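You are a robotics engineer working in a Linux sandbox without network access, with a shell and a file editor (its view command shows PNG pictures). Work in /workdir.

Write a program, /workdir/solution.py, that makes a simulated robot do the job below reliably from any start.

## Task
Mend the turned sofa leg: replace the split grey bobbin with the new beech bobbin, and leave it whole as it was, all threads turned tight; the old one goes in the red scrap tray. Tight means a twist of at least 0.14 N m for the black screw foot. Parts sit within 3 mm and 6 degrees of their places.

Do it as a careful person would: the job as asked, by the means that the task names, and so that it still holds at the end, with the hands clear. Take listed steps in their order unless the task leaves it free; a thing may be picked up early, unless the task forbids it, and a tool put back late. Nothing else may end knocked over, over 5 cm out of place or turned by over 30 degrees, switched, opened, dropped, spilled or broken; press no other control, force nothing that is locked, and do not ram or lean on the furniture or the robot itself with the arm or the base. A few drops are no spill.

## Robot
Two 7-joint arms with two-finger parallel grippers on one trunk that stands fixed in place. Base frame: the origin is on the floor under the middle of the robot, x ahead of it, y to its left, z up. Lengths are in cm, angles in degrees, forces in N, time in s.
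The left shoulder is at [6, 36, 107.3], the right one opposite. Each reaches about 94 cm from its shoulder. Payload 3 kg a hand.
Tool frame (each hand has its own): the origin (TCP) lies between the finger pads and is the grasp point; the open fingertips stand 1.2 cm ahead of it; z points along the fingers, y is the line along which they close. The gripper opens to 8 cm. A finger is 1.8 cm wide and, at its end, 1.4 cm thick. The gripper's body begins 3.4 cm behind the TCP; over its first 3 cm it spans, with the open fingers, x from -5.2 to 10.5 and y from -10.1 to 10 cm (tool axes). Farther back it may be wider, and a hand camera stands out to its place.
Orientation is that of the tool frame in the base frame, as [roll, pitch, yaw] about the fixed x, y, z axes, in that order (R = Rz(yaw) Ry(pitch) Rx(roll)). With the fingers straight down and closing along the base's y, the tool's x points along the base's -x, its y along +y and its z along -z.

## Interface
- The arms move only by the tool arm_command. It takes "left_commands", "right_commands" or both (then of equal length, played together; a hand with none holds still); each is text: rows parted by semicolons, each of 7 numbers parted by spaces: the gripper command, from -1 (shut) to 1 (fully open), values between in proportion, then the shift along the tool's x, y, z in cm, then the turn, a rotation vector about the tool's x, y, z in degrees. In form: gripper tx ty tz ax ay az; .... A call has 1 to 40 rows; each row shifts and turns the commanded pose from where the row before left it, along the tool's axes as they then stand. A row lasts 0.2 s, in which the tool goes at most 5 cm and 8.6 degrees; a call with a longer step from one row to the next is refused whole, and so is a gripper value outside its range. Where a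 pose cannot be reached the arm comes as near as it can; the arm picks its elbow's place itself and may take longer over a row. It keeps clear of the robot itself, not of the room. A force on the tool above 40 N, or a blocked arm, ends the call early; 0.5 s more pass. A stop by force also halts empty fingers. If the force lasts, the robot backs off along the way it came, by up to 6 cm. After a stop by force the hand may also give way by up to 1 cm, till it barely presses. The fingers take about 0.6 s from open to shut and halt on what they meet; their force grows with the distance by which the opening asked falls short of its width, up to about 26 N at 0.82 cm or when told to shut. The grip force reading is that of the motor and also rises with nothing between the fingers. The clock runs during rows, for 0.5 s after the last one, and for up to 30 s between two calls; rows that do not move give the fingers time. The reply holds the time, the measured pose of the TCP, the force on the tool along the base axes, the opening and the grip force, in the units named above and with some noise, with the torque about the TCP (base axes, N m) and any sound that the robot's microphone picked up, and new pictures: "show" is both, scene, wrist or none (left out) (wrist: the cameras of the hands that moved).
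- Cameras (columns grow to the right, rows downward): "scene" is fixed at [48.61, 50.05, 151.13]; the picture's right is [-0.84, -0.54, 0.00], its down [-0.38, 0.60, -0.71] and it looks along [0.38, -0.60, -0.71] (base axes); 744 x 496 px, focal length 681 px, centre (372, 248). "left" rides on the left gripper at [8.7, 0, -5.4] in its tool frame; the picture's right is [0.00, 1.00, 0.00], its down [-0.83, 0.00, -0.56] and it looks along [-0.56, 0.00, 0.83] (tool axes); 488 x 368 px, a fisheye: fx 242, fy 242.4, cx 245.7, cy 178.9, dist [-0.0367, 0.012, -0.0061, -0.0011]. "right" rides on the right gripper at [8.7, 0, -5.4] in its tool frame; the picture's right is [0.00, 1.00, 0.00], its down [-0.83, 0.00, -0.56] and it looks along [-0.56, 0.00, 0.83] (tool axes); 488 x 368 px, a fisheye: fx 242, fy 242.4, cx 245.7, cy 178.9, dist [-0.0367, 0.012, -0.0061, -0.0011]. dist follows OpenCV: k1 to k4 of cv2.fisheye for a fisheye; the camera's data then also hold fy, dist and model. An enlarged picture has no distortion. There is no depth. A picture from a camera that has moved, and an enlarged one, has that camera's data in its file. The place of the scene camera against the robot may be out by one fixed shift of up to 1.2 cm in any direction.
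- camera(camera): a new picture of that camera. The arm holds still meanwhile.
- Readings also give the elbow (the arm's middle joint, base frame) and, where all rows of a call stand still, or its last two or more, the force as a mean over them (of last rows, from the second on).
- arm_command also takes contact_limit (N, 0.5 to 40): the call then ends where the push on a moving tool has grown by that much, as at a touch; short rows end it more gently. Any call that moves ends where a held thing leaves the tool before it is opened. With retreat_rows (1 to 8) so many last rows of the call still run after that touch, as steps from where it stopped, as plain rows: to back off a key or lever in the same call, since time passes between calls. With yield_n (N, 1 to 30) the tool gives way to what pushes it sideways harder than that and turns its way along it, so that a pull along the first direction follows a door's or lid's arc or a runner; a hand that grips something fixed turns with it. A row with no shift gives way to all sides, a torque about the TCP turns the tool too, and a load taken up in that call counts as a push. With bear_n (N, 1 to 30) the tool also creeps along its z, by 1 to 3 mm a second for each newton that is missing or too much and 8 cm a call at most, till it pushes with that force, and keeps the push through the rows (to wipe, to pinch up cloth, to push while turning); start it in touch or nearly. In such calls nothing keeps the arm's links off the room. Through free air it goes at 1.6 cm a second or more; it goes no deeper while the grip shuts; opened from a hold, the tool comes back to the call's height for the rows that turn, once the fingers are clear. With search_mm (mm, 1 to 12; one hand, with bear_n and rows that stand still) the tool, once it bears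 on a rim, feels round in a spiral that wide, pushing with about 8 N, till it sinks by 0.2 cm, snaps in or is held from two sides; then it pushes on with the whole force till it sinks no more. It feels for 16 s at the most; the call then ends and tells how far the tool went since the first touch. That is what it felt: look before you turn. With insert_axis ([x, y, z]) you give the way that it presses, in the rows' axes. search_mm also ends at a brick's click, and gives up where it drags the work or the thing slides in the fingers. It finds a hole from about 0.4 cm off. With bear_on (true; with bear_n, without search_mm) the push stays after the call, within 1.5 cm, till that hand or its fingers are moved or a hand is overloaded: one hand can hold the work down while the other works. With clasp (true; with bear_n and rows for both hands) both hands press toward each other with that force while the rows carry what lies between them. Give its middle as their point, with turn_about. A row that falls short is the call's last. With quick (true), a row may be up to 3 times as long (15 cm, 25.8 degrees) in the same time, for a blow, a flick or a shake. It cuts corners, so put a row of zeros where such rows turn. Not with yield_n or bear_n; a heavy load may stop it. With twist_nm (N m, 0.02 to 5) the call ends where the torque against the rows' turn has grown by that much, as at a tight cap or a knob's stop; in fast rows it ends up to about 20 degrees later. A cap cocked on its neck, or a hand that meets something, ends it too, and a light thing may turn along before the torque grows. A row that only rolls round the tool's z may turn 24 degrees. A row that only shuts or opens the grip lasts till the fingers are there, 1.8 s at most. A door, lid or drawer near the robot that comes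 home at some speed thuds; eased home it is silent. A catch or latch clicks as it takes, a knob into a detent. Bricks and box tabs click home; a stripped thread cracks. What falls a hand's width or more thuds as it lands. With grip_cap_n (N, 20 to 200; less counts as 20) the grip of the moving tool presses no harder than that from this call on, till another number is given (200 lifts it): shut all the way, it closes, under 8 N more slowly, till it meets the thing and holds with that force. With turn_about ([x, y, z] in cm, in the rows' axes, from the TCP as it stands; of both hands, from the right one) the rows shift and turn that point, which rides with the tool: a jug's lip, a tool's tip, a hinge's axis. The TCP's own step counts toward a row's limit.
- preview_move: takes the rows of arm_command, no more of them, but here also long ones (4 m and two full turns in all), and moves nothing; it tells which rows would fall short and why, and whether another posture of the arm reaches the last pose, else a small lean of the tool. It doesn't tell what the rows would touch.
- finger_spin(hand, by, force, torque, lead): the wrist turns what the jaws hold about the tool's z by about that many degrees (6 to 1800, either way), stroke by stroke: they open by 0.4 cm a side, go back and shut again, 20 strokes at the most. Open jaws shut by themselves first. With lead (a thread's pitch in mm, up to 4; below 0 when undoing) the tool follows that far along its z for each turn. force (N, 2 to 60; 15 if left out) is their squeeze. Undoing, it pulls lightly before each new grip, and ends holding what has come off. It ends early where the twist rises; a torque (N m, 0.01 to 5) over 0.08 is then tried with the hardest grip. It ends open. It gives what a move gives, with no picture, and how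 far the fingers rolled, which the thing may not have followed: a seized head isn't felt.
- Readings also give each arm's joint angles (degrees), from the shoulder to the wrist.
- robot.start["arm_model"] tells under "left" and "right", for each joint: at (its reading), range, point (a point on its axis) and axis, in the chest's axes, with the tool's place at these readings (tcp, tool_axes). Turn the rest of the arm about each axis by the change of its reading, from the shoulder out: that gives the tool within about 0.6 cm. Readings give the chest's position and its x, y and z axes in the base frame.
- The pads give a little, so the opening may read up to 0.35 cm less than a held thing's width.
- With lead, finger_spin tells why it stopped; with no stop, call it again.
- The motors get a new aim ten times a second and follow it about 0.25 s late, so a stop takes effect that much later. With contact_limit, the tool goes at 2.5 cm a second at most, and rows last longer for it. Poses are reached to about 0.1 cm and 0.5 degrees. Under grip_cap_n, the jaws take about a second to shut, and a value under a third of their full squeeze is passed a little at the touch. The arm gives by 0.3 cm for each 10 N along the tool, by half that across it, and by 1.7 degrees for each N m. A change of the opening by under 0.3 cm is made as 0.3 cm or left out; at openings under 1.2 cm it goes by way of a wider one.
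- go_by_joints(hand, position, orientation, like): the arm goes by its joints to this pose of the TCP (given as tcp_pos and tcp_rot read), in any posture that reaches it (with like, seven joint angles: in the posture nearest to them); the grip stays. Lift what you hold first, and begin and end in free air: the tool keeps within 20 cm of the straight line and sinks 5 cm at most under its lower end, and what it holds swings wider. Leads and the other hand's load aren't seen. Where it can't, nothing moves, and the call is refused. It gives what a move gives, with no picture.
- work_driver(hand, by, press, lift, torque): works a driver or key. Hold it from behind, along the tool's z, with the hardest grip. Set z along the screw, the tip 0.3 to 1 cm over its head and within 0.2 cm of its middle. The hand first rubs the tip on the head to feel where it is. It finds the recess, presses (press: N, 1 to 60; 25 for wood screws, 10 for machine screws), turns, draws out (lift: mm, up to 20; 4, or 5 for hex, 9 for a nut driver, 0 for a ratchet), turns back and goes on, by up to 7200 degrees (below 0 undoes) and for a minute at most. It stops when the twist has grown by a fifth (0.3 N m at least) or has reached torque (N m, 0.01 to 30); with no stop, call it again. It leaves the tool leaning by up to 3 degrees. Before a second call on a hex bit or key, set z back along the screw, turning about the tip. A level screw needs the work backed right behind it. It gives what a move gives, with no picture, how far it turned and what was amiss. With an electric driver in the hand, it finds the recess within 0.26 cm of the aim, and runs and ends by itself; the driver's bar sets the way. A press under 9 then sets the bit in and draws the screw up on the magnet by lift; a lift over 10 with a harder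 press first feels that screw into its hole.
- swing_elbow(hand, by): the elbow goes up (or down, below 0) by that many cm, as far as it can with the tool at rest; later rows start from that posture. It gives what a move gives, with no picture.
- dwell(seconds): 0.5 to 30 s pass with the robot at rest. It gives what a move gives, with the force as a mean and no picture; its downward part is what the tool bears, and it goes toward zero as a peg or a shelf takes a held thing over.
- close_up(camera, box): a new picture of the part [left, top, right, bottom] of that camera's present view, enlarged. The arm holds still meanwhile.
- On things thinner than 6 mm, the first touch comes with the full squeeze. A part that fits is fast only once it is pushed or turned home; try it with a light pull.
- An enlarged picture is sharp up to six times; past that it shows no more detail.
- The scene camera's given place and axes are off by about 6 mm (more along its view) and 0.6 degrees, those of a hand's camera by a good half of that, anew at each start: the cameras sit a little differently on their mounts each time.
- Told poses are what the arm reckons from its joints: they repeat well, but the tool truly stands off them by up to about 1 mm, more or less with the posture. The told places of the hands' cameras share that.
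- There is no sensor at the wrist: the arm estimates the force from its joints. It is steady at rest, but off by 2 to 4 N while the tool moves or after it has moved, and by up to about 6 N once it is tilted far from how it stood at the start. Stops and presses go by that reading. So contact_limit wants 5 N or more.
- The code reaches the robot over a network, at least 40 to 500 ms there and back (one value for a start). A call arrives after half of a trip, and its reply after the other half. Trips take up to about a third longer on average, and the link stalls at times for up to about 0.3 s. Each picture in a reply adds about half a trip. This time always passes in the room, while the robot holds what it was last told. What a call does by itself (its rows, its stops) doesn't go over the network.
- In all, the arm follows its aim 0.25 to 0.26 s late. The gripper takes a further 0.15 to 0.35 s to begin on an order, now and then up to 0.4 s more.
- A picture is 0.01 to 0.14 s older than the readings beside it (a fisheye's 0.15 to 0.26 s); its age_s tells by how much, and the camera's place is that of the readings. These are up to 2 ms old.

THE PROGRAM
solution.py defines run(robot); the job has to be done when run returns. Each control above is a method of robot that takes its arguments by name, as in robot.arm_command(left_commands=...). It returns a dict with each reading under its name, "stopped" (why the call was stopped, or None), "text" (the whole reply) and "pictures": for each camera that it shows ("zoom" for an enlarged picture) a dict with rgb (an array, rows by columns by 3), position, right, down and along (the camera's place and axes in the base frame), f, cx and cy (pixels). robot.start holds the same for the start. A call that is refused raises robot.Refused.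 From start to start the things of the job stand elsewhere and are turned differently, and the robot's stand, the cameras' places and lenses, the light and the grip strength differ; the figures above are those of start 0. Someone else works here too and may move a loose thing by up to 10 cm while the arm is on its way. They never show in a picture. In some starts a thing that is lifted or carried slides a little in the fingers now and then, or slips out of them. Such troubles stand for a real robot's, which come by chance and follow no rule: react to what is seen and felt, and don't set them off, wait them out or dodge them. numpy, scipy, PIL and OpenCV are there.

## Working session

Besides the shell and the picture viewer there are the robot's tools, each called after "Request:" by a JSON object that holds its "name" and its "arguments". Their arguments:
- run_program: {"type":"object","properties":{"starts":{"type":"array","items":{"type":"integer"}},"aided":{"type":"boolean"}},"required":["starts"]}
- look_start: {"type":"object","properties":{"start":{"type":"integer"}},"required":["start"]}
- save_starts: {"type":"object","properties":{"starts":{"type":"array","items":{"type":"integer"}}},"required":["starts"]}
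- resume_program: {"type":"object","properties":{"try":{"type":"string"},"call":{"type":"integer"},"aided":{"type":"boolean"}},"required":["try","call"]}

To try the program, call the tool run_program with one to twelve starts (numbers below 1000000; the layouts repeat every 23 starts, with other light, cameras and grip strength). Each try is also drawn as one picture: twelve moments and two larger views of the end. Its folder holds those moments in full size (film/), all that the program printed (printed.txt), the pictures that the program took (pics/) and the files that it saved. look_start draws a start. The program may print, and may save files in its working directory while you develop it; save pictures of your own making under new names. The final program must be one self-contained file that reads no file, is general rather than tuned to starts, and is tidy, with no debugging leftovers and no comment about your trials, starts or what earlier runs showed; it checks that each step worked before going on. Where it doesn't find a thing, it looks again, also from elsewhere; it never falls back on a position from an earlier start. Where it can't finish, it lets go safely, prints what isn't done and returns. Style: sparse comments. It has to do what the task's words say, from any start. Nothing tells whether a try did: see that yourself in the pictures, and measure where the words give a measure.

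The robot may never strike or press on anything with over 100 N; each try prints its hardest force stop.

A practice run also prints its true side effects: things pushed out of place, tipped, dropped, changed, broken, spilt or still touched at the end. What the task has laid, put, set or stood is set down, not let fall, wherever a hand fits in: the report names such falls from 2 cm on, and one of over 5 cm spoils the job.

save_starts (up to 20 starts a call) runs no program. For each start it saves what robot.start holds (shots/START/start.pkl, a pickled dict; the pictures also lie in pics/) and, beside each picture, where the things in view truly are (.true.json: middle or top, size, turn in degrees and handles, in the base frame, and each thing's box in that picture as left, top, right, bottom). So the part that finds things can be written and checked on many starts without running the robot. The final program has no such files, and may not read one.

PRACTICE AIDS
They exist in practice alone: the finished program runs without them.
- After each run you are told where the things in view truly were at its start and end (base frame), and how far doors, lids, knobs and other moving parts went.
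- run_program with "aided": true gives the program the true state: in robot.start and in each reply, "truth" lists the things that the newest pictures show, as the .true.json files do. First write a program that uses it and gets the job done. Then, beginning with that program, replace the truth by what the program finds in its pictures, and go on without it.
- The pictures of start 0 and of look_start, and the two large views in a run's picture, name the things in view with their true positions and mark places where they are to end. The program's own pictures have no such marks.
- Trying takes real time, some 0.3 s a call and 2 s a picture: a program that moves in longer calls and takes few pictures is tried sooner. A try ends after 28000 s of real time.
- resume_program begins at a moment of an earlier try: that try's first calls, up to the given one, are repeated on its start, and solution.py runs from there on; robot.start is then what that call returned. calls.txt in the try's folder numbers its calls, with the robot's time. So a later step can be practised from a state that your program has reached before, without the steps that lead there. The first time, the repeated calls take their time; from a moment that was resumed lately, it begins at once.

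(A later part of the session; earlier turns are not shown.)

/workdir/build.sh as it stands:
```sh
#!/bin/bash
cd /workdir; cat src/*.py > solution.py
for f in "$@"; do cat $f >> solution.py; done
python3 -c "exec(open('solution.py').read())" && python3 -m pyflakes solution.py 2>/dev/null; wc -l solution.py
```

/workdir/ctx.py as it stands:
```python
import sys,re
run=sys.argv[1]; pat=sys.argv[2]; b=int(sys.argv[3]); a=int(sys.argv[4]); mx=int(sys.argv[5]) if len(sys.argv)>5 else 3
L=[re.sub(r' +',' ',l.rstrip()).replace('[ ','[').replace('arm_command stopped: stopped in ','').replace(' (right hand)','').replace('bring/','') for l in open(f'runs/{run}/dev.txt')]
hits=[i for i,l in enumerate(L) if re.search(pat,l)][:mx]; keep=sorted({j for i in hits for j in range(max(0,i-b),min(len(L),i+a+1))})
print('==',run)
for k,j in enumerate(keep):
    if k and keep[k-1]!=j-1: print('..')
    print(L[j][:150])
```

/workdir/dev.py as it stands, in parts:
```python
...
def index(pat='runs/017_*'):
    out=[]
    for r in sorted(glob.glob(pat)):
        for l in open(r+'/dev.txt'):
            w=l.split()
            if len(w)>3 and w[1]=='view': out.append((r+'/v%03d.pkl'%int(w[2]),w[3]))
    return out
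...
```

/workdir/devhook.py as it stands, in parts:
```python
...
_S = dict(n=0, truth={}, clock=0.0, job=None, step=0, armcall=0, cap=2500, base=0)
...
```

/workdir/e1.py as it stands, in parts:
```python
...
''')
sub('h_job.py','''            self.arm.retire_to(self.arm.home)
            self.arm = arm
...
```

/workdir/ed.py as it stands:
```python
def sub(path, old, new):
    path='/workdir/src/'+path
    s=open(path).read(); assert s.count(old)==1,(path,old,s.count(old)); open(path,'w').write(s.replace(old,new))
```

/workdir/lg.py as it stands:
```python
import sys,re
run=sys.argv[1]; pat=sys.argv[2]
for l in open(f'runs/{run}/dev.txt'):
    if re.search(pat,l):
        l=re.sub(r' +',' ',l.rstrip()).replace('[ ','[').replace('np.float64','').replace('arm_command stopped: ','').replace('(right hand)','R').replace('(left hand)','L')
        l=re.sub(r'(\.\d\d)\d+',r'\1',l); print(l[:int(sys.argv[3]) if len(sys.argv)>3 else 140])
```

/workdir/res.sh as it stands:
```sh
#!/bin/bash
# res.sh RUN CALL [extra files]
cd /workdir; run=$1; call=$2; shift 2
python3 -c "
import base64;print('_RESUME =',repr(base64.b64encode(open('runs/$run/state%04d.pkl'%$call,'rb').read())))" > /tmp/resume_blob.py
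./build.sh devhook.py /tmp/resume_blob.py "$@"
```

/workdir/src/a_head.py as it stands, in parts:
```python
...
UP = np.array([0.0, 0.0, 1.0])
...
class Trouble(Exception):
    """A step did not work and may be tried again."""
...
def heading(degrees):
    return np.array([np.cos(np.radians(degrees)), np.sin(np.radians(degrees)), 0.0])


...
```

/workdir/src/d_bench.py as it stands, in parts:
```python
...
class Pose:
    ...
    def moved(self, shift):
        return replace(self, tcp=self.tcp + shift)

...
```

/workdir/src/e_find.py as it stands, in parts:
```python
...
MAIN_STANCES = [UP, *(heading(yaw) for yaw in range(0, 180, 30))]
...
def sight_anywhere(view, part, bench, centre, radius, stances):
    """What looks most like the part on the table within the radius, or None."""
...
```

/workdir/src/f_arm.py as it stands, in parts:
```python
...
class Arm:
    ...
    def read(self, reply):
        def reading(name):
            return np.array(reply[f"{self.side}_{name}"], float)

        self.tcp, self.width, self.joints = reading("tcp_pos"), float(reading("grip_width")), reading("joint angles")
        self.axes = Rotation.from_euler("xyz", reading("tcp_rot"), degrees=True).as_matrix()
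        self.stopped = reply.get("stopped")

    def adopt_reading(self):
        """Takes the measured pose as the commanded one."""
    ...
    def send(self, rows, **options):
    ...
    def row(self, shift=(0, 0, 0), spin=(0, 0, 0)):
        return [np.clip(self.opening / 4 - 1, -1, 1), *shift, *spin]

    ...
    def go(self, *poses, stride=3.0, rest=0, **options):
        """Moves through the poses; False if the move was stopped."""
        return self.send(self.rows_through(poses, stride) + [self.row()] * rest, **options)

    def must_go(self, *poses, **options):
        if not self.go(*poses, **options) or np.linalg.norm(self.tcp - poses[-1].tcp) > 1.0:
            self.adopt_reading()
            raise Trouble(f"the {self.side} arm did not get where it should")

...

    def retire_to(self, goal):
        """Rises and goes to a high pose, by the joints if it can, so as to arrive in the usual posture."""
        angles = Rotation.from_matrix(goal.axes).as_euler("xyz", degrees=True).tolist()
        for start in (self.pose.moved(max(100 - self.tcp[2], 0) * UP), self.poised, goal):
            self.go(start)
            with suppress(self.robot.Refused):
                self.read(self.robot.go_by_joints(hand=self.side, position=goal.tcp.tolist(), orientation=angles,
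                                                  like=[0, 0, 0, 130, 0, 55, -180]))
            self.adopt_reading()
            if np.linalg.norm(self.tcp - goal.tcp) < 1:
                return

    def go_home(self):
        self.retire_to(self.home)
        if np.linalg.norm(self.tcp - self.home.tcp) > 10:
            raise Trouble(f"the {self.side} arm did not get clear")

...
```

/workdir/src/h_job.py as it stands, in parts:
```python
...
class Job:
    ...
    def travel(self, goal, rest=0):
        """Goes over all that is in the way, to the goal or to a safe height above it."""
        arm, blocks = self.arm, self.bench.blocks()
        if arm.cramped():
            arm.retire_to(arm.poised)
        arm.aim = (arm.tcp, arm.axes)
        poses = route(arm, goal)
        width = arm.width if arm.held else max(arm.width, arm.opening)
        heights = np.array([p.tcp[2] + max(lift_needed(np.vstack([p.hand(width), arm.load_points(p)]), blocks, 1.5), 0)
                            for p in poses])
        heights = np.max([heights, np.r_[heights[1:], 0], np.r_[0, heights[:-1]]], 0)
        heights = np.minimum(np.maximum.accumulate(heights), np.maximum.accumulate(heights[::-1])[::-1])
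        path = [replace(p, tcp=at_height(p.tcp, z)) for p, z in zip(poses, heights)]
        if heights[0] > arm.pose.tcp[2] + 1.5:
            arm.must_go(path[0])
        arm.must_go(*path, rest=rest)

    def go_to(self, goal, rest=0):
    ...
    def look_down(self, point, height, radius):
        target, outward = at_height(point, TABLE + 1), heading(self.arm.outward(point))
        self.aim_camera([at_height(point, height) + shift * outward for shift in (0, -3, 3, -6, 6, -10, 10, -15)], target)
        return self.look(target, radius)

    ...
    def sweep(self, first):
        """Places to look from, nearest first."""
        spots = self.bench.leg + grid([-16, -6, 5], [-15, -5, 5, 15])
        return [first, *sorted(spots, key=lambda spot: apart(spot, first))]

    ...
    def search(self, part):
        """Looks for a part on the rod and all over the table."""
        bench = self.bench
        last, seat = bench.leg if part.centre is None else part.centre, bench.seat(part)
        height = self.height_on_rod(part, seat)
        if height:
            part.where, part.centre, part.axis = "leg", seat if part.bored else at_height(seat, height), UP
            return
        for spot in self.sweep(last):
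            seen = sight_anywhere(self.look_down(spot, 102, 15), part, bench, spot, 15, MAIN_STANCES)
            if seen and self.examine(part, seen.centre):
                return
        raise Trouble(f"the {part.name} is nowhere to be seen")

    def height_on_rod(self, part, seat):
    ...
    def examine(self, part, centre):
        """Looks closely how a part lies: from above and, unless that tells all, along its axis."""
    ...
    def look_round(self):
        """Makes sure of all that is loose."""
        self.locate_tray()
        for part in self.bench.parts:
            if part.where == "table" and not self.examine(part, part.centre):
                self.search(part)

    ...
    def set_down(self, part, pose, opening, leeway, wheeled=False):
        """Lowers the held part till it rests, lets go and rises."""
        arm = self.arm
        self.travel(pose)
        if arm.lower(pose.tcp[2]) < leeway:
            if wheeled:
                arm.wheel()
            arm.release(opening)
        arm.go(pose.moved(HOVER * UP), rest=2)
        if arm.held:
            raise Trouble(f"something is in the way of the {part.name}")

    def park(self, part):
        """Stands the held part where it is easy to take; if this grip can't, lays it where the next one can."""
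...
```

```bash
cd /workdir && cat > t27.py <<'E'
import glob,re,sys,numpy as np
n=0
for r in sorted(glob.glob('runs/03[23]_*')+glob.glob('runs/041_*')):
    L=open(r+'/joints.txt').readlines(); prev=None
    for i,l in enumerate(L):
        b=re.findall(r'\[([^\]]*)\]',l); q=[int(x) for x in b[2].split()]; p=np.array([float(x) for x in b[0].split()])
        m=re.search(r'az(\S+) t(\S+)',l); sd=l.split()[3]; s=1 if sd=='l' else -1
        sw=s*(float(m[1])-np.degrees(np.arctan2(p[1]-36*s,p[0]-6)))
        cur=(sd,p.round().astype(int).tolist(),'sw%d t%s'%(sw,m[2]),q[2],q[4:])
        if prev and prev[0]==sd and abs(q[4])>65 and abs(prev[4][0])<=65: print(r[9:].replace('start',''),*prev,'->',*cur[1:])
        prev=cur
E
python3 t27.py | tr -d ','
```

```text
200 r [76 1 85] sw50 t0 11 [-10 68 -27] -> [64 -5 89] sw30 t50 -11 [-106 20 -48]
201 r [76 2 85] sw50 t0 -1 [1 69 -8] -> [64 -5 89] sw30 t50 -34 [-102 11 -44]
203 r [76 1 85] sw50 t0 8 [-8 69 -30] -> [63 -5 89] sw30 t50 -17 [-106 18 -47]
204 r [76 1 85] sw49 t0 9 [-9 68 -42] -> [63 -5 88] sw30 t50 -18 [-106 18 -45]
205 r [77 -9 84] sw50 t0 6 [-5 56 -49] -> [63 -13 88] sw30 t50 -18 [-113 20 -39]
207 r [76 2 88] sw68 t-0 18 [-17 72 -107] -> [64 -5 89] sw30 t50 -12 [-105 20 -49]
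208 r [76 1 85] sw49 t0 9 [-9 69 -43] -> [64 -4 89] sw30 t50 -17 [-104 18 -48]
209 r [76 2 85] sw50 t0 7 [-7 69 -22] -> [64 -5 89] sw30 t50 -18 [-104 18 -47]
211 r [77 2 84] sw50 t0 -6 [6 69 28] -> [64 -5 88] sw30 t50 -38 [-103 9 -41]
202 r [76 -4 84] sw49 t0 14 [-14 62 -60] -> [63 -10 89] sw0 t44 52 [-126 18 -81]
212 r [77 -9 85] sw50 t0 3 [-3 56 -10] -> [62 -13 89] sw31 t44 -5 [-102 20 -54]
215 r [63 -5 93] sw0 t34 19 [-56 3 -134] -> [58 -6 87] sw0 t34 3 [-109 -5 -80]
222 r [62 -13 79] sw24 t40 140 [-5 -22 -129] -> [74 0 87] sw0 t40 138 [-112 -33 -41]
223 r [59 -13 79] sw24 t40 -61 [-40 -30 -85] -> [74 0 87] sw0 t40 -42 [-111 -33 -42]
224 r [73 0 87] sw0 t40 12 [-65 2 -127] -> [73 0 87] sw0 t40 11 [-66 1 -126]
224 r [63 -6 89] sw0 t44 -45 [-48 -30 -120] -> [63 -6 100] sw0 t44 0 [-67 -6 -119]
225 r [76 -4 87] sw0 t40 13 [-59 3 -133] -> [63 12 79] sw0 t40 -14 [-70 -13 -106]
225 r [63 12 75] sw0 t40 -23 [-64 -18 -105] -> [63 12 79] sw0 t40 -15 [-71 -13 -105]
225 r [60 -18 79] sw30 t40 -61 [-42 -25 -79] -> [76 -3 83] sw0 t40 9 [-68 1 -123]
225 r [64 -18 93] sw0 t34 13 [-62 -2 -128] -> [68 -17 87] sw0 t34 0 [-72 -5 -116]
225 r [76 9 82] sw30 t40 3 [-59 24 -102] -> [73 -5 87] sw0 t40 4 [-70 -3 -118]
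225 r [76 -4 85] sw0 t40 10 [-65 1 -126] -> [76 -4 76] sw0 t40 -1 [-69 -6 -116]
225 r [76 -4 87] sw0 t40 15 [-64 4 -129] -> [60 -18 80] sw30 t40 -13 [-118 16 -32]
226 r [76 2 87] sw0 t40 18 [-59 7 -135] -> [62 15 80] sw5 t40 -7 [-73 -4 -103]
227 r [68 -14 93] sw0 t34 21 [-58 3 -134] -> [75 -12 79] sw24 t35 -3 [-70 11 -92]
227 r [71 -13 87] sw0 t34 12 [-62 2 -129] -> [67 9 80] sw0 t40 -7 [-73 -9 -109]
227 r [76 1 87] sw0 t40 18 [-60 7 -135] -> [64 17 80] sw0 t40 9 [-71 0 -120]
228 r [59 -23 81] sw0 t17 13 [-49 4 -141] -> [53 -24 85] sw0 t25 -38 [-69 -16 -115]
228 r [65 7 79] sw11 t40 -32 [-54 -14 -100] -> [73 -10 87] sw0 t40 -2 [-68 -7 -118]
228 r [76 -9 86] sw0 t40 7 [-64 -2 -125] -> [76 -9 85] sw0 t40 4 [-66 -4 -123]
228 r [77 4 79] sw42 t40 -5 [-55 29 -89] -> [73 -10 87] sw0 t40 -1 [-71 -6 -115]
228 r [68 -1 79] sw0 t40 -34 [-58 -26 -106] -> [73 -10 87] sw0 t40 0 [-75 -5 -111]
228 r [76 -9 85] sw50 t0 4 [-4 57 -4] -> [62 -13 89] sw31 t44 -2 [-102 21 -54]
229 r [63 -18 79] sw24 t40 -58 [-40 -27 -87] -> [73 -5 87] sw0 t40 7 [-68 -1 -121]
229 r [76 -3 85] sw0 t40 10 [-65 1 -127] -> [76 -4 80] sw0 t40 4 [-68 -3 -120]
229 r [76 -3 87] sw0 t40 14 [-63 4 -129] -> [77 -15 80] sw0 t40 -15 [-71 -14 -107]
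229 r [77 -15 79] sw0 t40 -19 [-65 -16 -109] -> [73 -5 87] sw0 t40 6 [-68 -2 -121]
229 r [76 -4 85] sw0 t40 11 [-64 2 -127] -> [76 -4 83] sw0 t40 8 [-66 0 -124]
229 r [76 -4 84] sw49 t0 12 [-11 62 -45] -> [62 -10 89] sw0 t44 52 [-128 17 -80]
```

```bash
cd /workdir && cat > sc8.py <<'E'
def _scen(self):
    arm=self.arm; part=arm.held
    def show(n): print(n,arm.stopped,arm.tcp,'az%.0f t%.0f'%(arm.pose.az,arm.pose.tilt),arm.joints.round(),_S['clock'])
    def tryit(name,goal,**k):
        angles = Rotation.from_matrix(goal.axes).as_euler("xyz", degrees=True).tolist()
        try:
            arm.read(self.robot.go_by_joints(hand=arm.side, position=goal.tcp.tolist(), orientation=angles, **k)); arm.adopt_reading(); show(name+' ok'); return True
        except self.robot.Refused as e: print(name,'refused',e)
    L=[0, 0, 0, 130, 0, 55, -180]
    show('start')
    for k in range(4):
        arm.go(arm.pose.moved(max(100-arm.tcp[2],0)*UP)); arm.adopt_reading(); show('rise')
        if tryit('poised like',arm.poised,like=L): break
        arm.send([arm.row(spin=8*heading(90-arm.joints[6]))]*2); arm.adopt_reading(); show('unbend')
        if tryit('poised like',arm.poised,like=L): break
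Job.steps=lambda self:[('x',lambda:_scen(self))]
Job.finish=lambda self:None
E
ls runs/041_start223/state01[6-9]*; ./res.sh 041_start223 172 sc8.py
```

```text
runs/041_start223/state0161.pkl
runs/041_start223/state0165.pkl
runs/041_start223/state0181.pkl
runs/041_start223/state0197.pkl
1541 solution.pyTraceback (most recent call last):
  File "<string>", line 2, in <module>
    import base64;print('_RESUME =',repr(base64.b64encode(open('runs/041_start223/state%04d.pkl'%172,'rb').read())))
                                                          ~~~~^^^^^^^^^^^^^^^^^^^^^^^^^^^^^^^^^^^^^^^^^^^^
FileNotFoundError: [Errno 2] No such file or directory: 'runs/041_start223/state0172.pkl'
```

Request:
{"name": "resume_program", "arguments": {"try": "041_start223", "call": 172, "aided": false}}

```text
start 223: the program crashed; ended at 350 s after 0 calls; force stops 0; side effects: leg bobbin is still touched; picture: runs/043_start223/film.png
truly, at the start (base frame, cm): new beech bobbin middle [83.8, 3.9, 74.2], turned -29.0 degrees; dark leg collar middle [76.5, 1.5, 77.8], turned -90.0 degrees; grey leg baluster middle [76.5, 1.5, 79.6], turned -90.0 degrees; white leg bead middle [76.5, 1.5, 81.5], turned -90.0 degrees; brass leg ferrule middle [76.5, 1.5, 82.6], turned -90.0 degrees; black screw foot middle [76.5, 1.5, 84.1], turned -90.0 degrees; split grey bobbin middle [76.5, 1.5, 76.0], turned -90.0 degrees; scrap tray top [81.5, -13.6, 73.4], turned -92.0 degrees; green velvet swatch middle [64.0, 28.8, 74.4], turned -90.0 degrees; teal corduroy swatch middle [62.0, 36.4, 74.4], turned -90.0 degrees; ribbed card rest middle [72.0, 32.6, 73.6], turned -90.0 degrees; red canvas swatch middle [78.0, 28.8, 74.4], turned -90.0 degrees; blue twill swatch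 middle [78.2, 36.4, 74.4], turned -90.0 degrees; brass post cap middle [60.0, 42.8, 73.6], turned -90.0 degrees; sample book back board middle [74.2, 45.2, 76.0], turned -90.0 degrees; brass post cap middle [60.0, 47.6, 73.6], turned -90.0 degrees
truly, at the end (base frame, cm): new beech bobbin middle [75.0, 0.6, 86.2], turned -35.0 degrees; dark leg collar middle [65.0, 17.0, 73.5], turned -94.0 degrees; grey leg baluster middle [75.6, 13.9, 74.3], turned -124.0 degrees; white leg bead middle [67.9, 9.4, 73.6], turned -87.0 degrees; brass leg ferrule middle [68.0, -5.5, 73.5], turned -92.0 degrees; black screw foot middle [66.4, 2.0, 73.9], turned 67.0 degrees; split grey bobbin middle [81.6, -13.8, 74.6], turned -161.0 degrees; scrap tray top [81.5, -13.6, 73.4], turned -92.0 degrees; red scrap tray middle [81.5, -13.6, 74.4], turned -92.0 degrees; sofa leg leaflet middle [99.2, 1.5, 86.3], turned -90.0 degrees; red canvas swatch middle [78.0, 28.8, 74.4], turned -90.0 degrees; green velvet swatch middle [64.0, 28.8, 74.4], turned -90.0 degrees; ribbed card rest middle [72.0, 32.6, 73.6], turned -90.0 degrees; blue twill swatch middle [78.2, 36.4, 74.4], turned -90.0 degrees; brass post cap middle [60.0, 42.8, 73.6], turned -90.0 degrees; teal corduroy swatch middle [62.0, 36.4, 74.4], turned -90.0 degrees
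Traceback (most recent call last):
  File "solution.py", line 1522, in run
    try: _run(_Robot(robot))
         ~~~~^^^^^^^^^^^^^^^
  File "solution.py", line 1407, in run
    job = Job(robot)
  File "solution.py", line 1504, in _init2
    _init(self, robot)
    ~~~~~^^^^^^^^^^^^^
  File "solution.py", line 952, in __init__
    self.right, self.left = Arm(robot, "right"), Arm(robot, "left")
                            ~~~^^^^^^^^^^^^^^^^
  File "solution.py", line 609, in __init__
    self.lens = robot.start["pictures"][side]
                ~~~~~~~~~~~~~~~~~~~~~~~^^^^^^
KeyError: 'right'
```

```bash
cd /workdir && ./res.sh 041_start223 181 sc8.py
```

```text
1542 solution.py
```

Request:
{"name": "resume_program", "arguments": {"try": "041_start223", "call": 181, "aided": false}}

```text
start 223: the program ran to its end; ended at 372 s after 8 calls; force stops 0; side effects: leg bobbin is still touched; picture: runs/044_start223/film.png
truly, at the start (base frame, cm): new beech bobbin middle [83.8, 3.9, 74.2], turned -29.0 degrees; dark leg collar middle [76.5, 1.5, 77.8], turned -90.0 degrees; grey leg baluster middle [76.5, 1.5, 79.6], turned -90.0 degrees; white leg bead middle [76.5, 1.5, 81.5], turned -90.0 degrees; brass leg ferrule middle [76.5, 1.5, 82.6], turned -90.0 degrees; black screw foot middle [76.5, 1.5, 84.1], turned -90.0 degrees; split grey bobbin middle [76.5, 1.5, 76.0], turned -90.0 degrees; scrap tray top [81.5, -13.6, 73.4], turned -92.0 degrees; green velvet swatch middle [64.0, 28.8, 74.4], turned -90.0 degrees; teal corduroy swatch middle [62.0, 36.4, 74.4], turned -90.0 degrees; ribbed card rest middle [72.0, 32.6, 73.6], turned -90.0 degrees; red canvas swatch middle [78.0, 28.8, 74.4], turned -90.0 degrees; blue twill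 swatch middle [78.2, 36.4, 74.4], turned -90.0 degrees; brass post cap middle [60.0, 42.8, 73.6], turned -90.0 degrees; sample book back board middle [74.2, 45.2, 76.0], turned -90.0 degrees; brass post cap middle [60.0, 47.6, 73.6], turned -90.0 degrees
truly, at the end (base frame, cm): new beech bobbin middle [65.8, -21.9, 99.6], turned -57.0 degrees; dark leg collar middle [65.0, 17.0, 73.5], turned -94.0 degrees; grey leg baluster middle [75.6, 13.9, 74.3], turned -124.0 degrees; white leg bead middle [67.9, 9.4, 73.6], turned -87.0 degrees; brass leg ferrule middle [68.0, -5.5, 73.5], turned -92.0 degrees; black screw foot middle [66.4, 2.0, 73.9], turned 67.0 degrees; split grey bobbin middle [81.6, -13.8, 74.6], turned -161.0 degrees; scrap tray top [81.5, -13.6, 73.4], turned -92.0 degrees; red scrap tray middle [81.5, -13.6, 74.4], turned -92.0 degrees; brass post cap middle [60.0, 42.8, 73.6], turned -90.0 degrees; teal corduroy swatch middle [62.0, 36.4, 74.4], turned -90.0 degrees; brass post cap middle [60.0, 47.6, 73.6], turned -90.0 degrees; green velvet swatch middle [64.0, 28.8, 74.4], turned -90.0 degrees; pink linen swatch middle [63.3, 54.0, 74.4], turned -90.0 degrees; sofa leg leaflet middle [99.2, 1.5, 86.3], turned -90.0 degrees
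start None [63.24 10.78 87.04] az39 t34 [  44.   58.  -11.   56. -163.  -32.  -10.] 361.9
rise None [63.13 10.78 87.34] az39 t34 [  44.   58.  -11.   57. -164.  -32.  -10.] 362.7
poised like refused it found no way there; nothing moved
unbend None [63.13 10.83 87.37] az39 t50 [  40.   44.   -4.   84. -159.   -2.  -20.] 364.1
poised like refused it found no way there; nothing moved
rise None [ 63.17  10.83 100.05] az41 t49 [  50.   36.  -21.   81. -138.  -18.  -36.] 365.7
poised like refused it found no way there; nothing moved
unbend None [63.12 10.86 99.99] az45 t59 [  50.   29.  -15.   96. -143.    9.  -34.] 367.0
poised like ok None [ 66.08 -21.99 100.  ] az12 t0 [  -2.   16.   16.  108.   -6.   56. -175.] 372.0
The leg is mended.
clock 372.0
```

```bash
cd /workdir && python3 - <<'E'
import re
s=open('src/f_arm.py').read()
a=s.index('    def retire_to(self, goal):'); b=s.index('    def go_home(self):')
s=s[:a]+'''    def ease(self):
        """Raises the elbow if it has strayed; left to itself it would wind up the wrist."""
        if max(abs(self.joints[2]), abs(self.joints[4])) > 30:
            self.read(self.robot.swing_elbow(hand=self.side, by=15))

    def retire_to(self, goal):
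        """Rises and goes to a high pose, by the joints if it can, so as to arrive in the usual posture."""
        angles = Rotation.from_matrix(goal.axes).as_euler("xyz", degrees=True).tolist()
        for _ in range(6):
            self.go(self.pose.moved(max(100 - self.tcp[2], 0) * UP))
            with suppress(self.robot.Refused):
                self.read(self.robot.go_by_joints(hand=self.side, position=goal.tcp.tolist(), orientation=angles,
                                                  like=[0, 0, 0, 130, 0, 55, -180]))
            self.adopt_reading()
            if np.linalg.norm(self.tcp - goal.tcp) < 1 or self.joints[5] > 30:
                break
            off_the_wrist_stop = 8 * heading(90 - self.joints[6])
            self.send([self.row(spin=off_the_wrist_stop)] * 2)
            self.adopt_reading()
        self.go(goal)

'''+s[b:]
open('src/f_arm.py','w').write(s)
from ed import sub
sub('h_job.py','''        arm.must_go(*path, rest=rest)
''','''        for first in range(0, len(path), 7):
            arm.ease()
            arm.must_go(*path[first:first + 7], rest=rest * (first + 7 >= len(path)))
        arm.ease()
''')
E
python3 ctx.py 041_start227 'TROUBLE' 0 40 1 | tail -32
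```

```text
 233.2 look_round right call 115
 236.5 view 11 look_round/locate_tray/look_down/look call 117
 236.5 find_tray (array([75.11, -11.77, 0. ]), np.float64(38.295463145008576))
 241.5 view 12 look_round/examine/look_down/look call 119
 241.5 sight_closely new bobbin [66.87 8.96 74.29] ax[-0. -0.01 1. ] share 0.85 mis 0.10 err [-0.13 0.06 0.09] tilt 0 2.5s
 246.3 view 13 look_round/examine/look_down/look call 121
 246.3 sight_closely baluster [63.57 17.07 73.44] ax[-0.02 0.01 -1. ] share 0.98 mis 0.36 err [-0.13 0.07 -0.86] tilt 0 4.9s
 254.2 view 14 look_round/examine/look call 123
 254.2 sight_closely baluster [63.57 17.09 74.24] ax[-0.02 0.03 1. ] share 0.77 mis 0.37 err [-0.13 0.09 -0.06] tilt 0 8.8s
 266.4 view 15 look_round/examine/look_down/look call 125
 266.4 sight_closely bead [63.53 -6.88 73.56] ax[0. 0. 1.] share 0.99 mis 0.20 err [-0.07 0.12 -0.04] tilt 0 2.7s
 272.8 view 16 look_round/examine/look_down/look call 127
 272.8 sight_closely ferrule [75.48 12.42 73.41] ax[0.03 0.07 1. ] share 0.99 mis 0.22 err [-0.12 0.02 -0.09] tilt 0 2.0s
 277.6 view 17 look_round/examine/look_down/look call 129
 277.6 sight_closely foot None true [59.7 0. 73.9] tilt 0 3.3s
 277.6 search foot right call 129
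 283.9 view 18 look_round/search/height_on_rod call 132
 283.9 sight_on_axis foot None true [59.7 0. 73.9] tilt 0 0.0s
 286.1 view 19 look_round/search/look_down/look call 134
 286.1 sight_anywhere foot [76.17 6.24 74.63] ax[0.01 0.99 0.16] share 0.76 mis 0.94 err [16.47 6.24 0.73] tilt 0 4.4s
 293.2 view 20 look_round/search/examine/look_down/look call 136
 293.2 sight_closely foot [74.93 6.49 76.19] ax[0.01 1. 0.05] share 0.65 mis 0.96 err [15.23 6.49 2.29] tilt 0 4.1s
 299.9 view 21 look_round/search/examine/look call 138
 299.9 sight_closely foot None true [59.7 0. 73.9] tilt 0 9.5s
 313.0 view 22 look_round/search/look_down/look call 140
 313.0 sight_anywhere foot [59.6 0.11 73.9 ] ax[-0. 0. 1.] share 0.94 mis 0.11 err [-0.1 0.11 0. ] tilt 0 3.4s
 319.1 view 23 look_round/search/examine/look_down/look call 142
 319.1 sight_closely foot [59.6 0.05 73.71] ax[-0.02 -0. 1. ] share 1.00 mis 0.26 err [-0.1 0.05 -0.19] tilt 0 2.8s
 324.8 view 24 look_round/search/examine/look call 144
 324.8 sight_closely foot [59.58 0.05 73.83] ax[0.02 -0. 1. ] share 1.00 mis 0.20 err [-0.12 0.05 -0.07] tilt 0 5.4s
 324.8 STATE 143 collar hand table
 324.8 park collar right call 144
```

```bash
cd /workdir && cat > t28.py <<'E'
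import glob,re,numpy as np
T=[];F=[];N=0
for r in sorted(glob.glob('runs/0[234][0-9]_*')):
    try: L=open(r+'/dev.txt').readlines()
    except: continue
    if int(r[5:8])<25: continue
    for l in L:
        m=re.search(r'sight_anywhere (.*?) \[(.*?)\] ax.*share (\S+) mis (\S+) err \[(.*?)\]',l)
        if m:
            e=np.linalg.norm([float(x) for x in m[5].split()][:2]); me=float(m[3])-.15*float(m[4])
            (T if e<1.5 else F).append((round(me,2),m[1],m[3],m[4],r[5:]))
print(len(T),sorted(T)[:12]); print(sorted(F)[::-1])
E
python3 t28.py
```

```text
62 [(0.63, 'ferrule', '0.70', '0.46', '041_start233'), (0.66, 'baluster', '0.72', '0.38', '026_start16'), (0.66, 'new bobbin', '0.71', '0.31', '033_start218'), (0.67, 'baluster', '0.69', '0.11', '030_start16'), (0.69, 'baluster', '0.73', '0.27', '026_start16'), (0.69, 'baluster', '0.74', '0.31', '027_start16'), (0.69, 'new bobbin', '0.72', '0.23', '032_start200'), (0.7, 'baluster', '0.75', '0.31', '026_start16'), (0.7, 'new bobbin', '0.78', '0.52', '041_start223'), (0.71, 'bead', '0.79', '0.51', '041_start224'), (0.71, 'new bobbin', '0.79', '0.52', '041_start232'), (0.74, 'baluster', '0.78', '0.25', '028_start16')]
[(0.83, 'baluster', '0.88', '0.31', '026_start16'), (0.78, 'baluster', '0.83', '0.31', '026_start16'), (0.73, 'baluster', '0.81', '0.55', '026_start16'), (0.67, 'baluster', '0.78', '0.75', '026_start16'), (0.67, 'baluster', '0.75', '0.56', '026_start16'), (0.67, 'baluster', '0.71', '0.24', '026_start16'), (0.66, 'baluster', '0.79', '0.86', '026_start16'), (0.65, 'baluster', '0.78', '0.86', '026_start16'), (0.65, 'baluster', '0.71', '0.38', '026_start16'), (0.64, 'baluster', '0.77', '0.86', '026_start16'), (0.64, 'baluster', '0.77', '0.86', '026_start16'), (0.64, 'baluster', '0.77', '0.85', '026_start16'),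 (0.64, 'baluster', '0.76', '0.81', '026_start16'), (0.64, 'baluster', '0.76', '0.77', '026_start16'), (0.64, 'baluster', '0.75', '0.74', '026_start16'), (0.64, 'baluster', '0.75', '0.72', '026_start16'), (0.64, 'baluster', '0.72', '0.56', '026_start16'), (0.64, 'baluster', '0.71', '0.46', '026_start16'), (0.64, 'baluster', '0.70', '0.43', '026_start16'), (0.64, 'baluster', '0.69', '0.36', '026_start16'), (0.63, 'baluster', '0.76', '0.84', '026_start16'), (0.63, 'baluster', '0.75', '0.83', '026_start16'), (0.63, 'baluster', '0.71', '0.56', '026_start16'), (0.63, 'baluster', '0.71', '0.53', '026_start16'), (0.63, 'baluster', '0.69', '0.42', '026_start16'), (0.63, 'baluster', '0.69', '0.38', '026_start16'), (0.63, 'baluster', '0.68', '0.34', '026_start16'), (0.62, 'foot', '0.76', '0.94', '041_start227'), (0.62, 'baluster', '0.75', '0.88', '026_start16'), (0.62, 'baluster', '0.74', '0.83', '026_start16'), (0.62, 'baluster', '0.67', '0.36', '026_start16'), (0.61, 'baluster', '0.74', '0.88', '026_start16'), (0.61, 'baluster', '0.74', '0.86', '026_start16'), (0.61, 'baluster', '0.74', '0.84', '026_start16'), (0.61, 'baluster', '0.74', '0.84', '026_start16'), (0.61, 'baluster', '0.69', '0.54', '026_start16'), (0.61, 'baluster', '0.67', '0.42', '026_start16'), (0.61, 'baluster', '0.67', '0.39', '026_start16'), (0.61, 'baluster', '0.67', '0.38', '026_start16'), (0.6, 'baluster', '0.69', '0.60', '026_start16'), (0.6, 'baluster', '0.66', '0.40', '026_start16'), (0.59, 'baluster', '0.72', '0.85', '026_start16'), (0.59, 'baluster', '0.72', '0.84', '026_start16'), (0.59, 'baluster', '0.71', '0.78', '026_start16'), (0.59, 'baluster', '0.66', '0.45', '026_start16'), (0.59, 'baluster', '0.65', '0.37', '026_start16'), (0.59, 'baluster', '0.64', '0.34', '026_start16'), (0.58, 'baluster', '0.71',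 '0.86', '026_start16'), (0.58, 'baluster', '0.71', '0.86', '026_start16'), (0.58, 'baluster', '0.71', '0.85', '026_start16'), (0.58, 'baluster', '0.70', '0.79', '026_start16'), (0.58, 'baluster', '0.67', '0.61', '026_start16'), (0.58, 'baluster', '0.65', '0.44', '026_start16'), (0.58, 'baluster', '0.64', '0.40', '026_start16'), (0.58, 'baluster', '0.64', '0.40', '026_start16'), (0.57, 'baluster', '0.70', '0.85', '026_start16'), (0.57, 'baluster', '0.70', '0.85', '026_start16'), (0.57, 'baluster', '0.69', '0.83', '026_start16'), (0.57, 'baluster', '0.69', '0.79', '026_start16'), (0.57, 'baluster', '0.65', '0.51', '026_start16'), (0.57, 'baluster', '0.65', '0.51', '026_start16'), (0.57, 'baluster', '0.64', '0.45', '026_start16'), (0.57, 'baluster', '0.62', '0.35', '026_start16'), (0.57, 'baluster', '0.62', '0.35', '026_start16'), (0.56, 'baluster', '0.70', '0.94', '026_start16'), (0.56, 'baluster', '0.69', '0.88', '026_start16'), (0.56, 'baluster', '0.69', '0.85', '026_start16'), (0.56, 'baluster', '0.69', '0.84', '026_start16'), (0.56, 'baluster', '0.68', '0.77', '026_start16'), (0.56, 'baluster', '0.63', '0.49', '026_start16'), (0.56, 'baluster', '0.59', '0.23', '026_start16'), (0.55, 'baluster', '0.69', '0.92', '026_start16'), (0.55, 'baluster', '0.68', '0.88', '026_start16'), (0.55, 'baluster', '0.68', '0.86', '026_start16'), (0.55, 'baluster', '0.68', '0.86', '026_start16'), (0.55, 'baluster', '0.68', '0.84', '026_start16'), (0.55, 'baluster', '0.68', '0.84', '026_start16'), (0.55, 'baluster', '0.68', '0.84', '026_start16'), (0.55, 'baluster', '0.62', '0.48', '026_start16'), (0.55, 'baluster', '0.61', '0.39', '026_start16'), (0.55, 'baluster', '0.61', '0.39', '026_start16'), (0.54, 'baluster', '0.69', '0.98', '026_start16'), (0.54, 'baluster', '0.68', '0.94', '026_start16'),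 (0.54, 'baluster', '0.67', '0.84', '026_start16'), (0.54, 'baluster', '0.66', '0.77', '026_start16'), (0.54, 'baluster', '0.61', '0.47', '026_start16'), (0.54, 'baluster', '0.61', '0.46', '026_start16'), (0.54, 'baluster', '0.59', '0.35', '026_start16'), (0.54, 'baluster', '0.59', '0.32', '026_start16'), (0.53, 'baluster', '0.68', '0.99', '026_start16'), (0.53, 'baluster', '0.68', '0.97', '026_start16'), (0.53, 'baluster', '0.67', '0.93', '026_start16'), (0.53, 'baluster', '0.66', '0.87', '026_start16'), (0.53, 'baluster', '0.66', '0.85', '026_start16'), (0.53, 'baluster', '0.66', '0.85', '026_start16'), (0.53, 'baluster', '0.64', '0.75', '026_start16'), (0.53, 'baluster', '0.61', '0.55', '026_start16'), (0.53, 'baluster', '0.61', '0.52', '026_start16'), (0.53, 'baluster', '0.60', '0.46', '026_start16'), (0.53, 'baluster', '0.60', '0.46', '026_start16'), (0.53, 'baluster', '0.60', '0.46', '026_start16'), (0.53, 'baluster', '0.60', '0.45', '026_start16'), (0.53, 'baluster', '0.59', '0.43', '026_start16'), (0.53, 'baluster', '0.59', '0.42', '026_start16'), (0.53, 'baluster', '0.57', '0.25', '026_start16'), (0.53, 'baluster', '0.56', '0.23', '026_start16'), (0.53, 'baluster', '0.56', '0.20', '026_start16'), (0.52, 'baluster', '0.66', '0.93', '026_start16'), (0.52, 'baluster', '0.64', '0.82', '026_start16'), (0.52, 'baluster', '0.62', '0.70', '026_start16'), (0.52, 'baluster', '0.62', '0.67', '026_start16'), (0.52, 'baluster', '0.62', '0.67', '026_start16'), (0.52, 'baluster', '0.62', '0.65', '026_start16'), (0.52, 'baluster', '0.60', '0.55', '026_start16'), (0.52, 'baluster', '0.60', '0.52', '026_start16'), (0.52, 'baluster', '0.60', '0.51', '026_start16'), (0.52, 'baluster', '0.60', '0.51', '026_start16'), (0.52, 'baluster', '0.59', '0.48', '026_start16'), (0.52, 'baluster',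 '0.59', '0.48', '026_start16'), (0.52, 'baluster', '0.59', '0.47', '026_start16'), (0.52, 'baluster', '0.59', '0.46', '026_start16'), (0.52, 'baluster', '0.57', '0.31', '026_start16'), (0.51, 'baluster', '0.65', '0.94', '026_start16'), (0.51, 'baluster', '0.62', '0.72', '026_start16'), (0.51, 'baluster', '0.62', '0.71', '026_start16'), (0.51, 'baluster', '0.59', '0.56', '026_start16'), (0.51, 'baluster', '0.59', '0.55', '026_start16'), (0.51, 'baluster', '0.57', '0.37', '026_start16'), (0.5, 'baluster', '0.64', '0.94', '026_start16'), (0.5, 'baluster', '0.61', '0.73', '026_start16'), (0.5, 'baluster', '0.60', '0.64', '026_start16'), (0.5, 'baluster', '0.60', '0.64', '026_start16'), (0.5, 'baluster', '0.59', '0.61', '026_start16'), (0.5, 'baluster', '0.56', '0.41', '026_start16'), (0.5, 'baluster', '0.56', '0.40', '026_start16'), (0.49, 'baluster', '0.63', '0.94', '026_start16'), (0.49, 'baluster', '0.61', '0.80', '026_start16'), (0.49, 'baluster', '0.60', '0.72', '026_start16'), (0.49, 'baluster', '0.60', '0.71', '026_start16'), (0.49, 'baluster', '0.59', '0.65', '026_start16'), (0.49, 'baluster', '0.57', '0.50', '026_start16'), (0.49, 'baluster', '0.56', '0.49', '026_start16'), (0.49, 'baluster', '0.56', '0.44', '026_start16'), (0.49, 'baluster', '0.55', '0.40', '026_start16'), (0.48, 'baluster', '0.59', '0.74', '026_start16'), (0.48, 'baluster', '0.59', '0.73', '026_start16'), (0.48, 'baluster', '0.58', '0.69', '026_start16'), (0.48, 'baluster', '0.56', '0.55', '026_start16'), (0.47, 'baluster', '0.61', '0.94', '026_start16'), (0.47, 'baluster', '0.60', '0.87', '026_start16'), (0.47, 'baluster', '0.60', '0.86', '026_start16'), (0.47, 'baluster', '0.57', '0.69', '026_start16'), (0.47, 'baluster', '0.57', '0.67', '026_start16'), (0.47, 'baluster', '0.57', '0.65', '026_start16'),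 (0.46, 'baluster', '0.60', '0.95', '026_start16'), (0.46, 'baluster', '0.57', '0.71', '026_start16'), (0.46, 'baluster', '0.56', '0.70', '026_start16'), (0.46, 'baluster', '0.56', '0.68', '026_start16'), (0.45, 'baluster', '0.60', '0.99', '026_start16'), (0.45, 'baluster', '0.60', '0.99', '026_start16'), (0.44, 'baluster', '0.59', '0.98', '026_start16'), (0.42, 'baluster', '0.57', '0.98', '026_start16')]
```

```bash
cd /workdir && python3 lg.py 041_start224 'bead|stopped' 150 | head -50
```

```text
 166.8 STATE 80 bead leg table
 166.8 lift_off bead right call 81
 169.9 grasp bead [76.28 1.54 82.6 ] az28 t40 r0 right call 82
 176.7 STATE 86 bead hand table
 176.7 park bead right call 86
 176.7 set_down bead [75.27 14.1 74.7 ] az-6 t40 r0 right call 86
 177.4 call 87 R: the held thing left the tool; the commanded [76.3, 1.47, 87.35]
 179.7 TROUBLE in set_down the bead slipped out of the fingers
 179.7 TROUBLE in park the bead slipped out of the fingers
 179.7 STATE 89 bead lost table
 179.7 search bead right call 89
 183.0 sight_on_axis bead None true [87.7 16.3 74.3] tilt 40 0.0s
 185.9 sight_anywhere bead [87.06 15.59 74.71] ax[0.87 0.49 -0.1 ] share 0.79 mis 0.51 err [-0.64 -0.71 0.41] tilt 40 4.4s
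 193.3 sight_closely bead [87.64 16.41 74.28] ax[-0.61 -0. 0.79] share 0.81 mis 0.50 err [-0.06 0.11 -0.02] tilt 40 2.3s
 198.5 sight_closely bead [87.63 16.39 74.34] ax[-0.62 -0.01 0.78] share 0.72 mis 0.44 err [-0.07 0.09 0.04] tilt 40 3.8s
 370.6 STATE 184 bead table leg
 370.6 pick_up bead left call 184
 386.9 sight_near bead [87.74 16.24 74.3 ] ax[-0.63 0.01 0.78] share 0.85 mis 0.33 err [0.04 -0.06 -0. ] tilt 40 0.9s
 389.0 grasp bead [87.07 16.24 75.11] az-0 t44 r0 left call 188
 394.2 STATE 191 bead hand leg
 394.2 park bead left call 191
 394.2 set_down bead [67.87 -6.91 74.68] az-15 t5 r0 left call 191
 397.9 call 192 5 L: the held thing left the tool; the commanded [71.19, -2.91, 84.65]
 400.0 TROUBLE in set_down the bead slipped out of the fingers
 400.0 TROUBLE in park the bead slipped out of the fingers
 400.0 STATE 194 bead lost leg
 400.0 search bead left call 194
 402.5 sight_on_axis bead None true [68.2 6.2 73.6] tilt 180 0.0s
 405.2 sight_anywhere bead [68.19 6.16 73.66] ax[-0.05 0.04 1. ] share 0.84 mis 0.14 err [-0.01 -0.04 0.06] tilt 180 4.6s
 412.4 sight_closely bead [68.22 6.22 73.69] ax[0.02 0.01 1. ] share 0.86 mis 0.06 err [0.02 0.02 0.09] tilt 180 2.2s
 412.4 STATE 199 bead table leg
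 412.4 pick_up bead left call 200
 455.7 sight_near bead [68.1 6.36 73.63] ax[0.01 -0.01 1. ] share 0.87 mis 0.31 err [-0.1 0.16 0.03] tilt 180 1.0s
 457.8 grasp bead [67.79 6.02 74.71] az48 t39 r0 right call 208
 464.0 STATE 212 bead hand leg
 464.0 park bead right call 212
 464.0 set_down bead [67.46 -7.1 74.72] az25 t39 r0 right call 212
 468.9 call 214 R: the force on the tool changed by as much as [67.48, -7.09, 74.96]
 474.9 sight_closely bead [67.89 -6.74 73.69] ax[0.05 0.03 1. ] share 0.79 mis 0.17 err [-0.11 0.16 0.09] tilt 180 2.3s
 474.9 STATE 218 bead table leg
 474.9 pick_up bead right call 219
 480.2 sight_near bead [67.93 -6.72 73.66] ax[0.01 0. 1. ] share 0.88 mis 0.14 err [-0.07 0.18 0.06] tilt 180 1.0s
 482.5 grasp bead [67.84 -6.76 74.7 ] az25 t40 r0 right call 223
 487.4 STATE 226 bead hand leg
 487.4 thread bead right call 226
 491.4 sight_in_hand bead [73.45 0.04 85.71] ax[-0. -0.03 1. ] share 0.92 mis 0.95 err [-0.05 0.14 0.01] tilt 179 0.7s
 540.0 call 263 R: the force on the tool changed by as much as [76.41, 1.58, 85.38]
 542.5 call 265 R: the force on the tool changed by as much as [76.41, 1.58, 85.38]
 636.0 call 293 finger_spin stopped: wrist rose to the torque asked for [76.48, 1.56, 84.61]
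```

```bash
cd /workdir && cat > e1.py <<'E'
from ed import sub
sub('h_job.py','''        for spot in self.sweep(last):
            seen = sight_anywhere(self.look_down(spot, 102, 15), part, bench, spot, 15, MAIN_STANCES)
            if seen and self.examine(part, seen.centre):
                return
        raise Trouble(f"the {part.name} is nowhere to be seen")
''','''        doubtful = []
        for spot in self.sweep(last):
            seen = sight_anywhere(self.look_down(spot, 102, 15), part, bench, spot, 15, MAIN_STANCES)
            if seen and seen.merit < 0.72:
                doubtful.append(seen)
            elif seen and self.examine(part, seen.centre):
                return
        if not any(self.examine(part, seen.centre) for seen in sorted(doubtful, key=lambda s: -s.merit)):
            raise Trouble(f"the {part.name} is nowhere to be seen")
''')
sub('h_job.py','''        if arm.held:
            raise Trouble(f"something is in the way of the {part.name}")
''','''        if arm.held:
            self.look_round()
            raise Trouble(f"something was in the way of the {part.name}")
''')
E
python3 e1.py; ./build.sh devhook.py
```

```text
1541 solution.py
```

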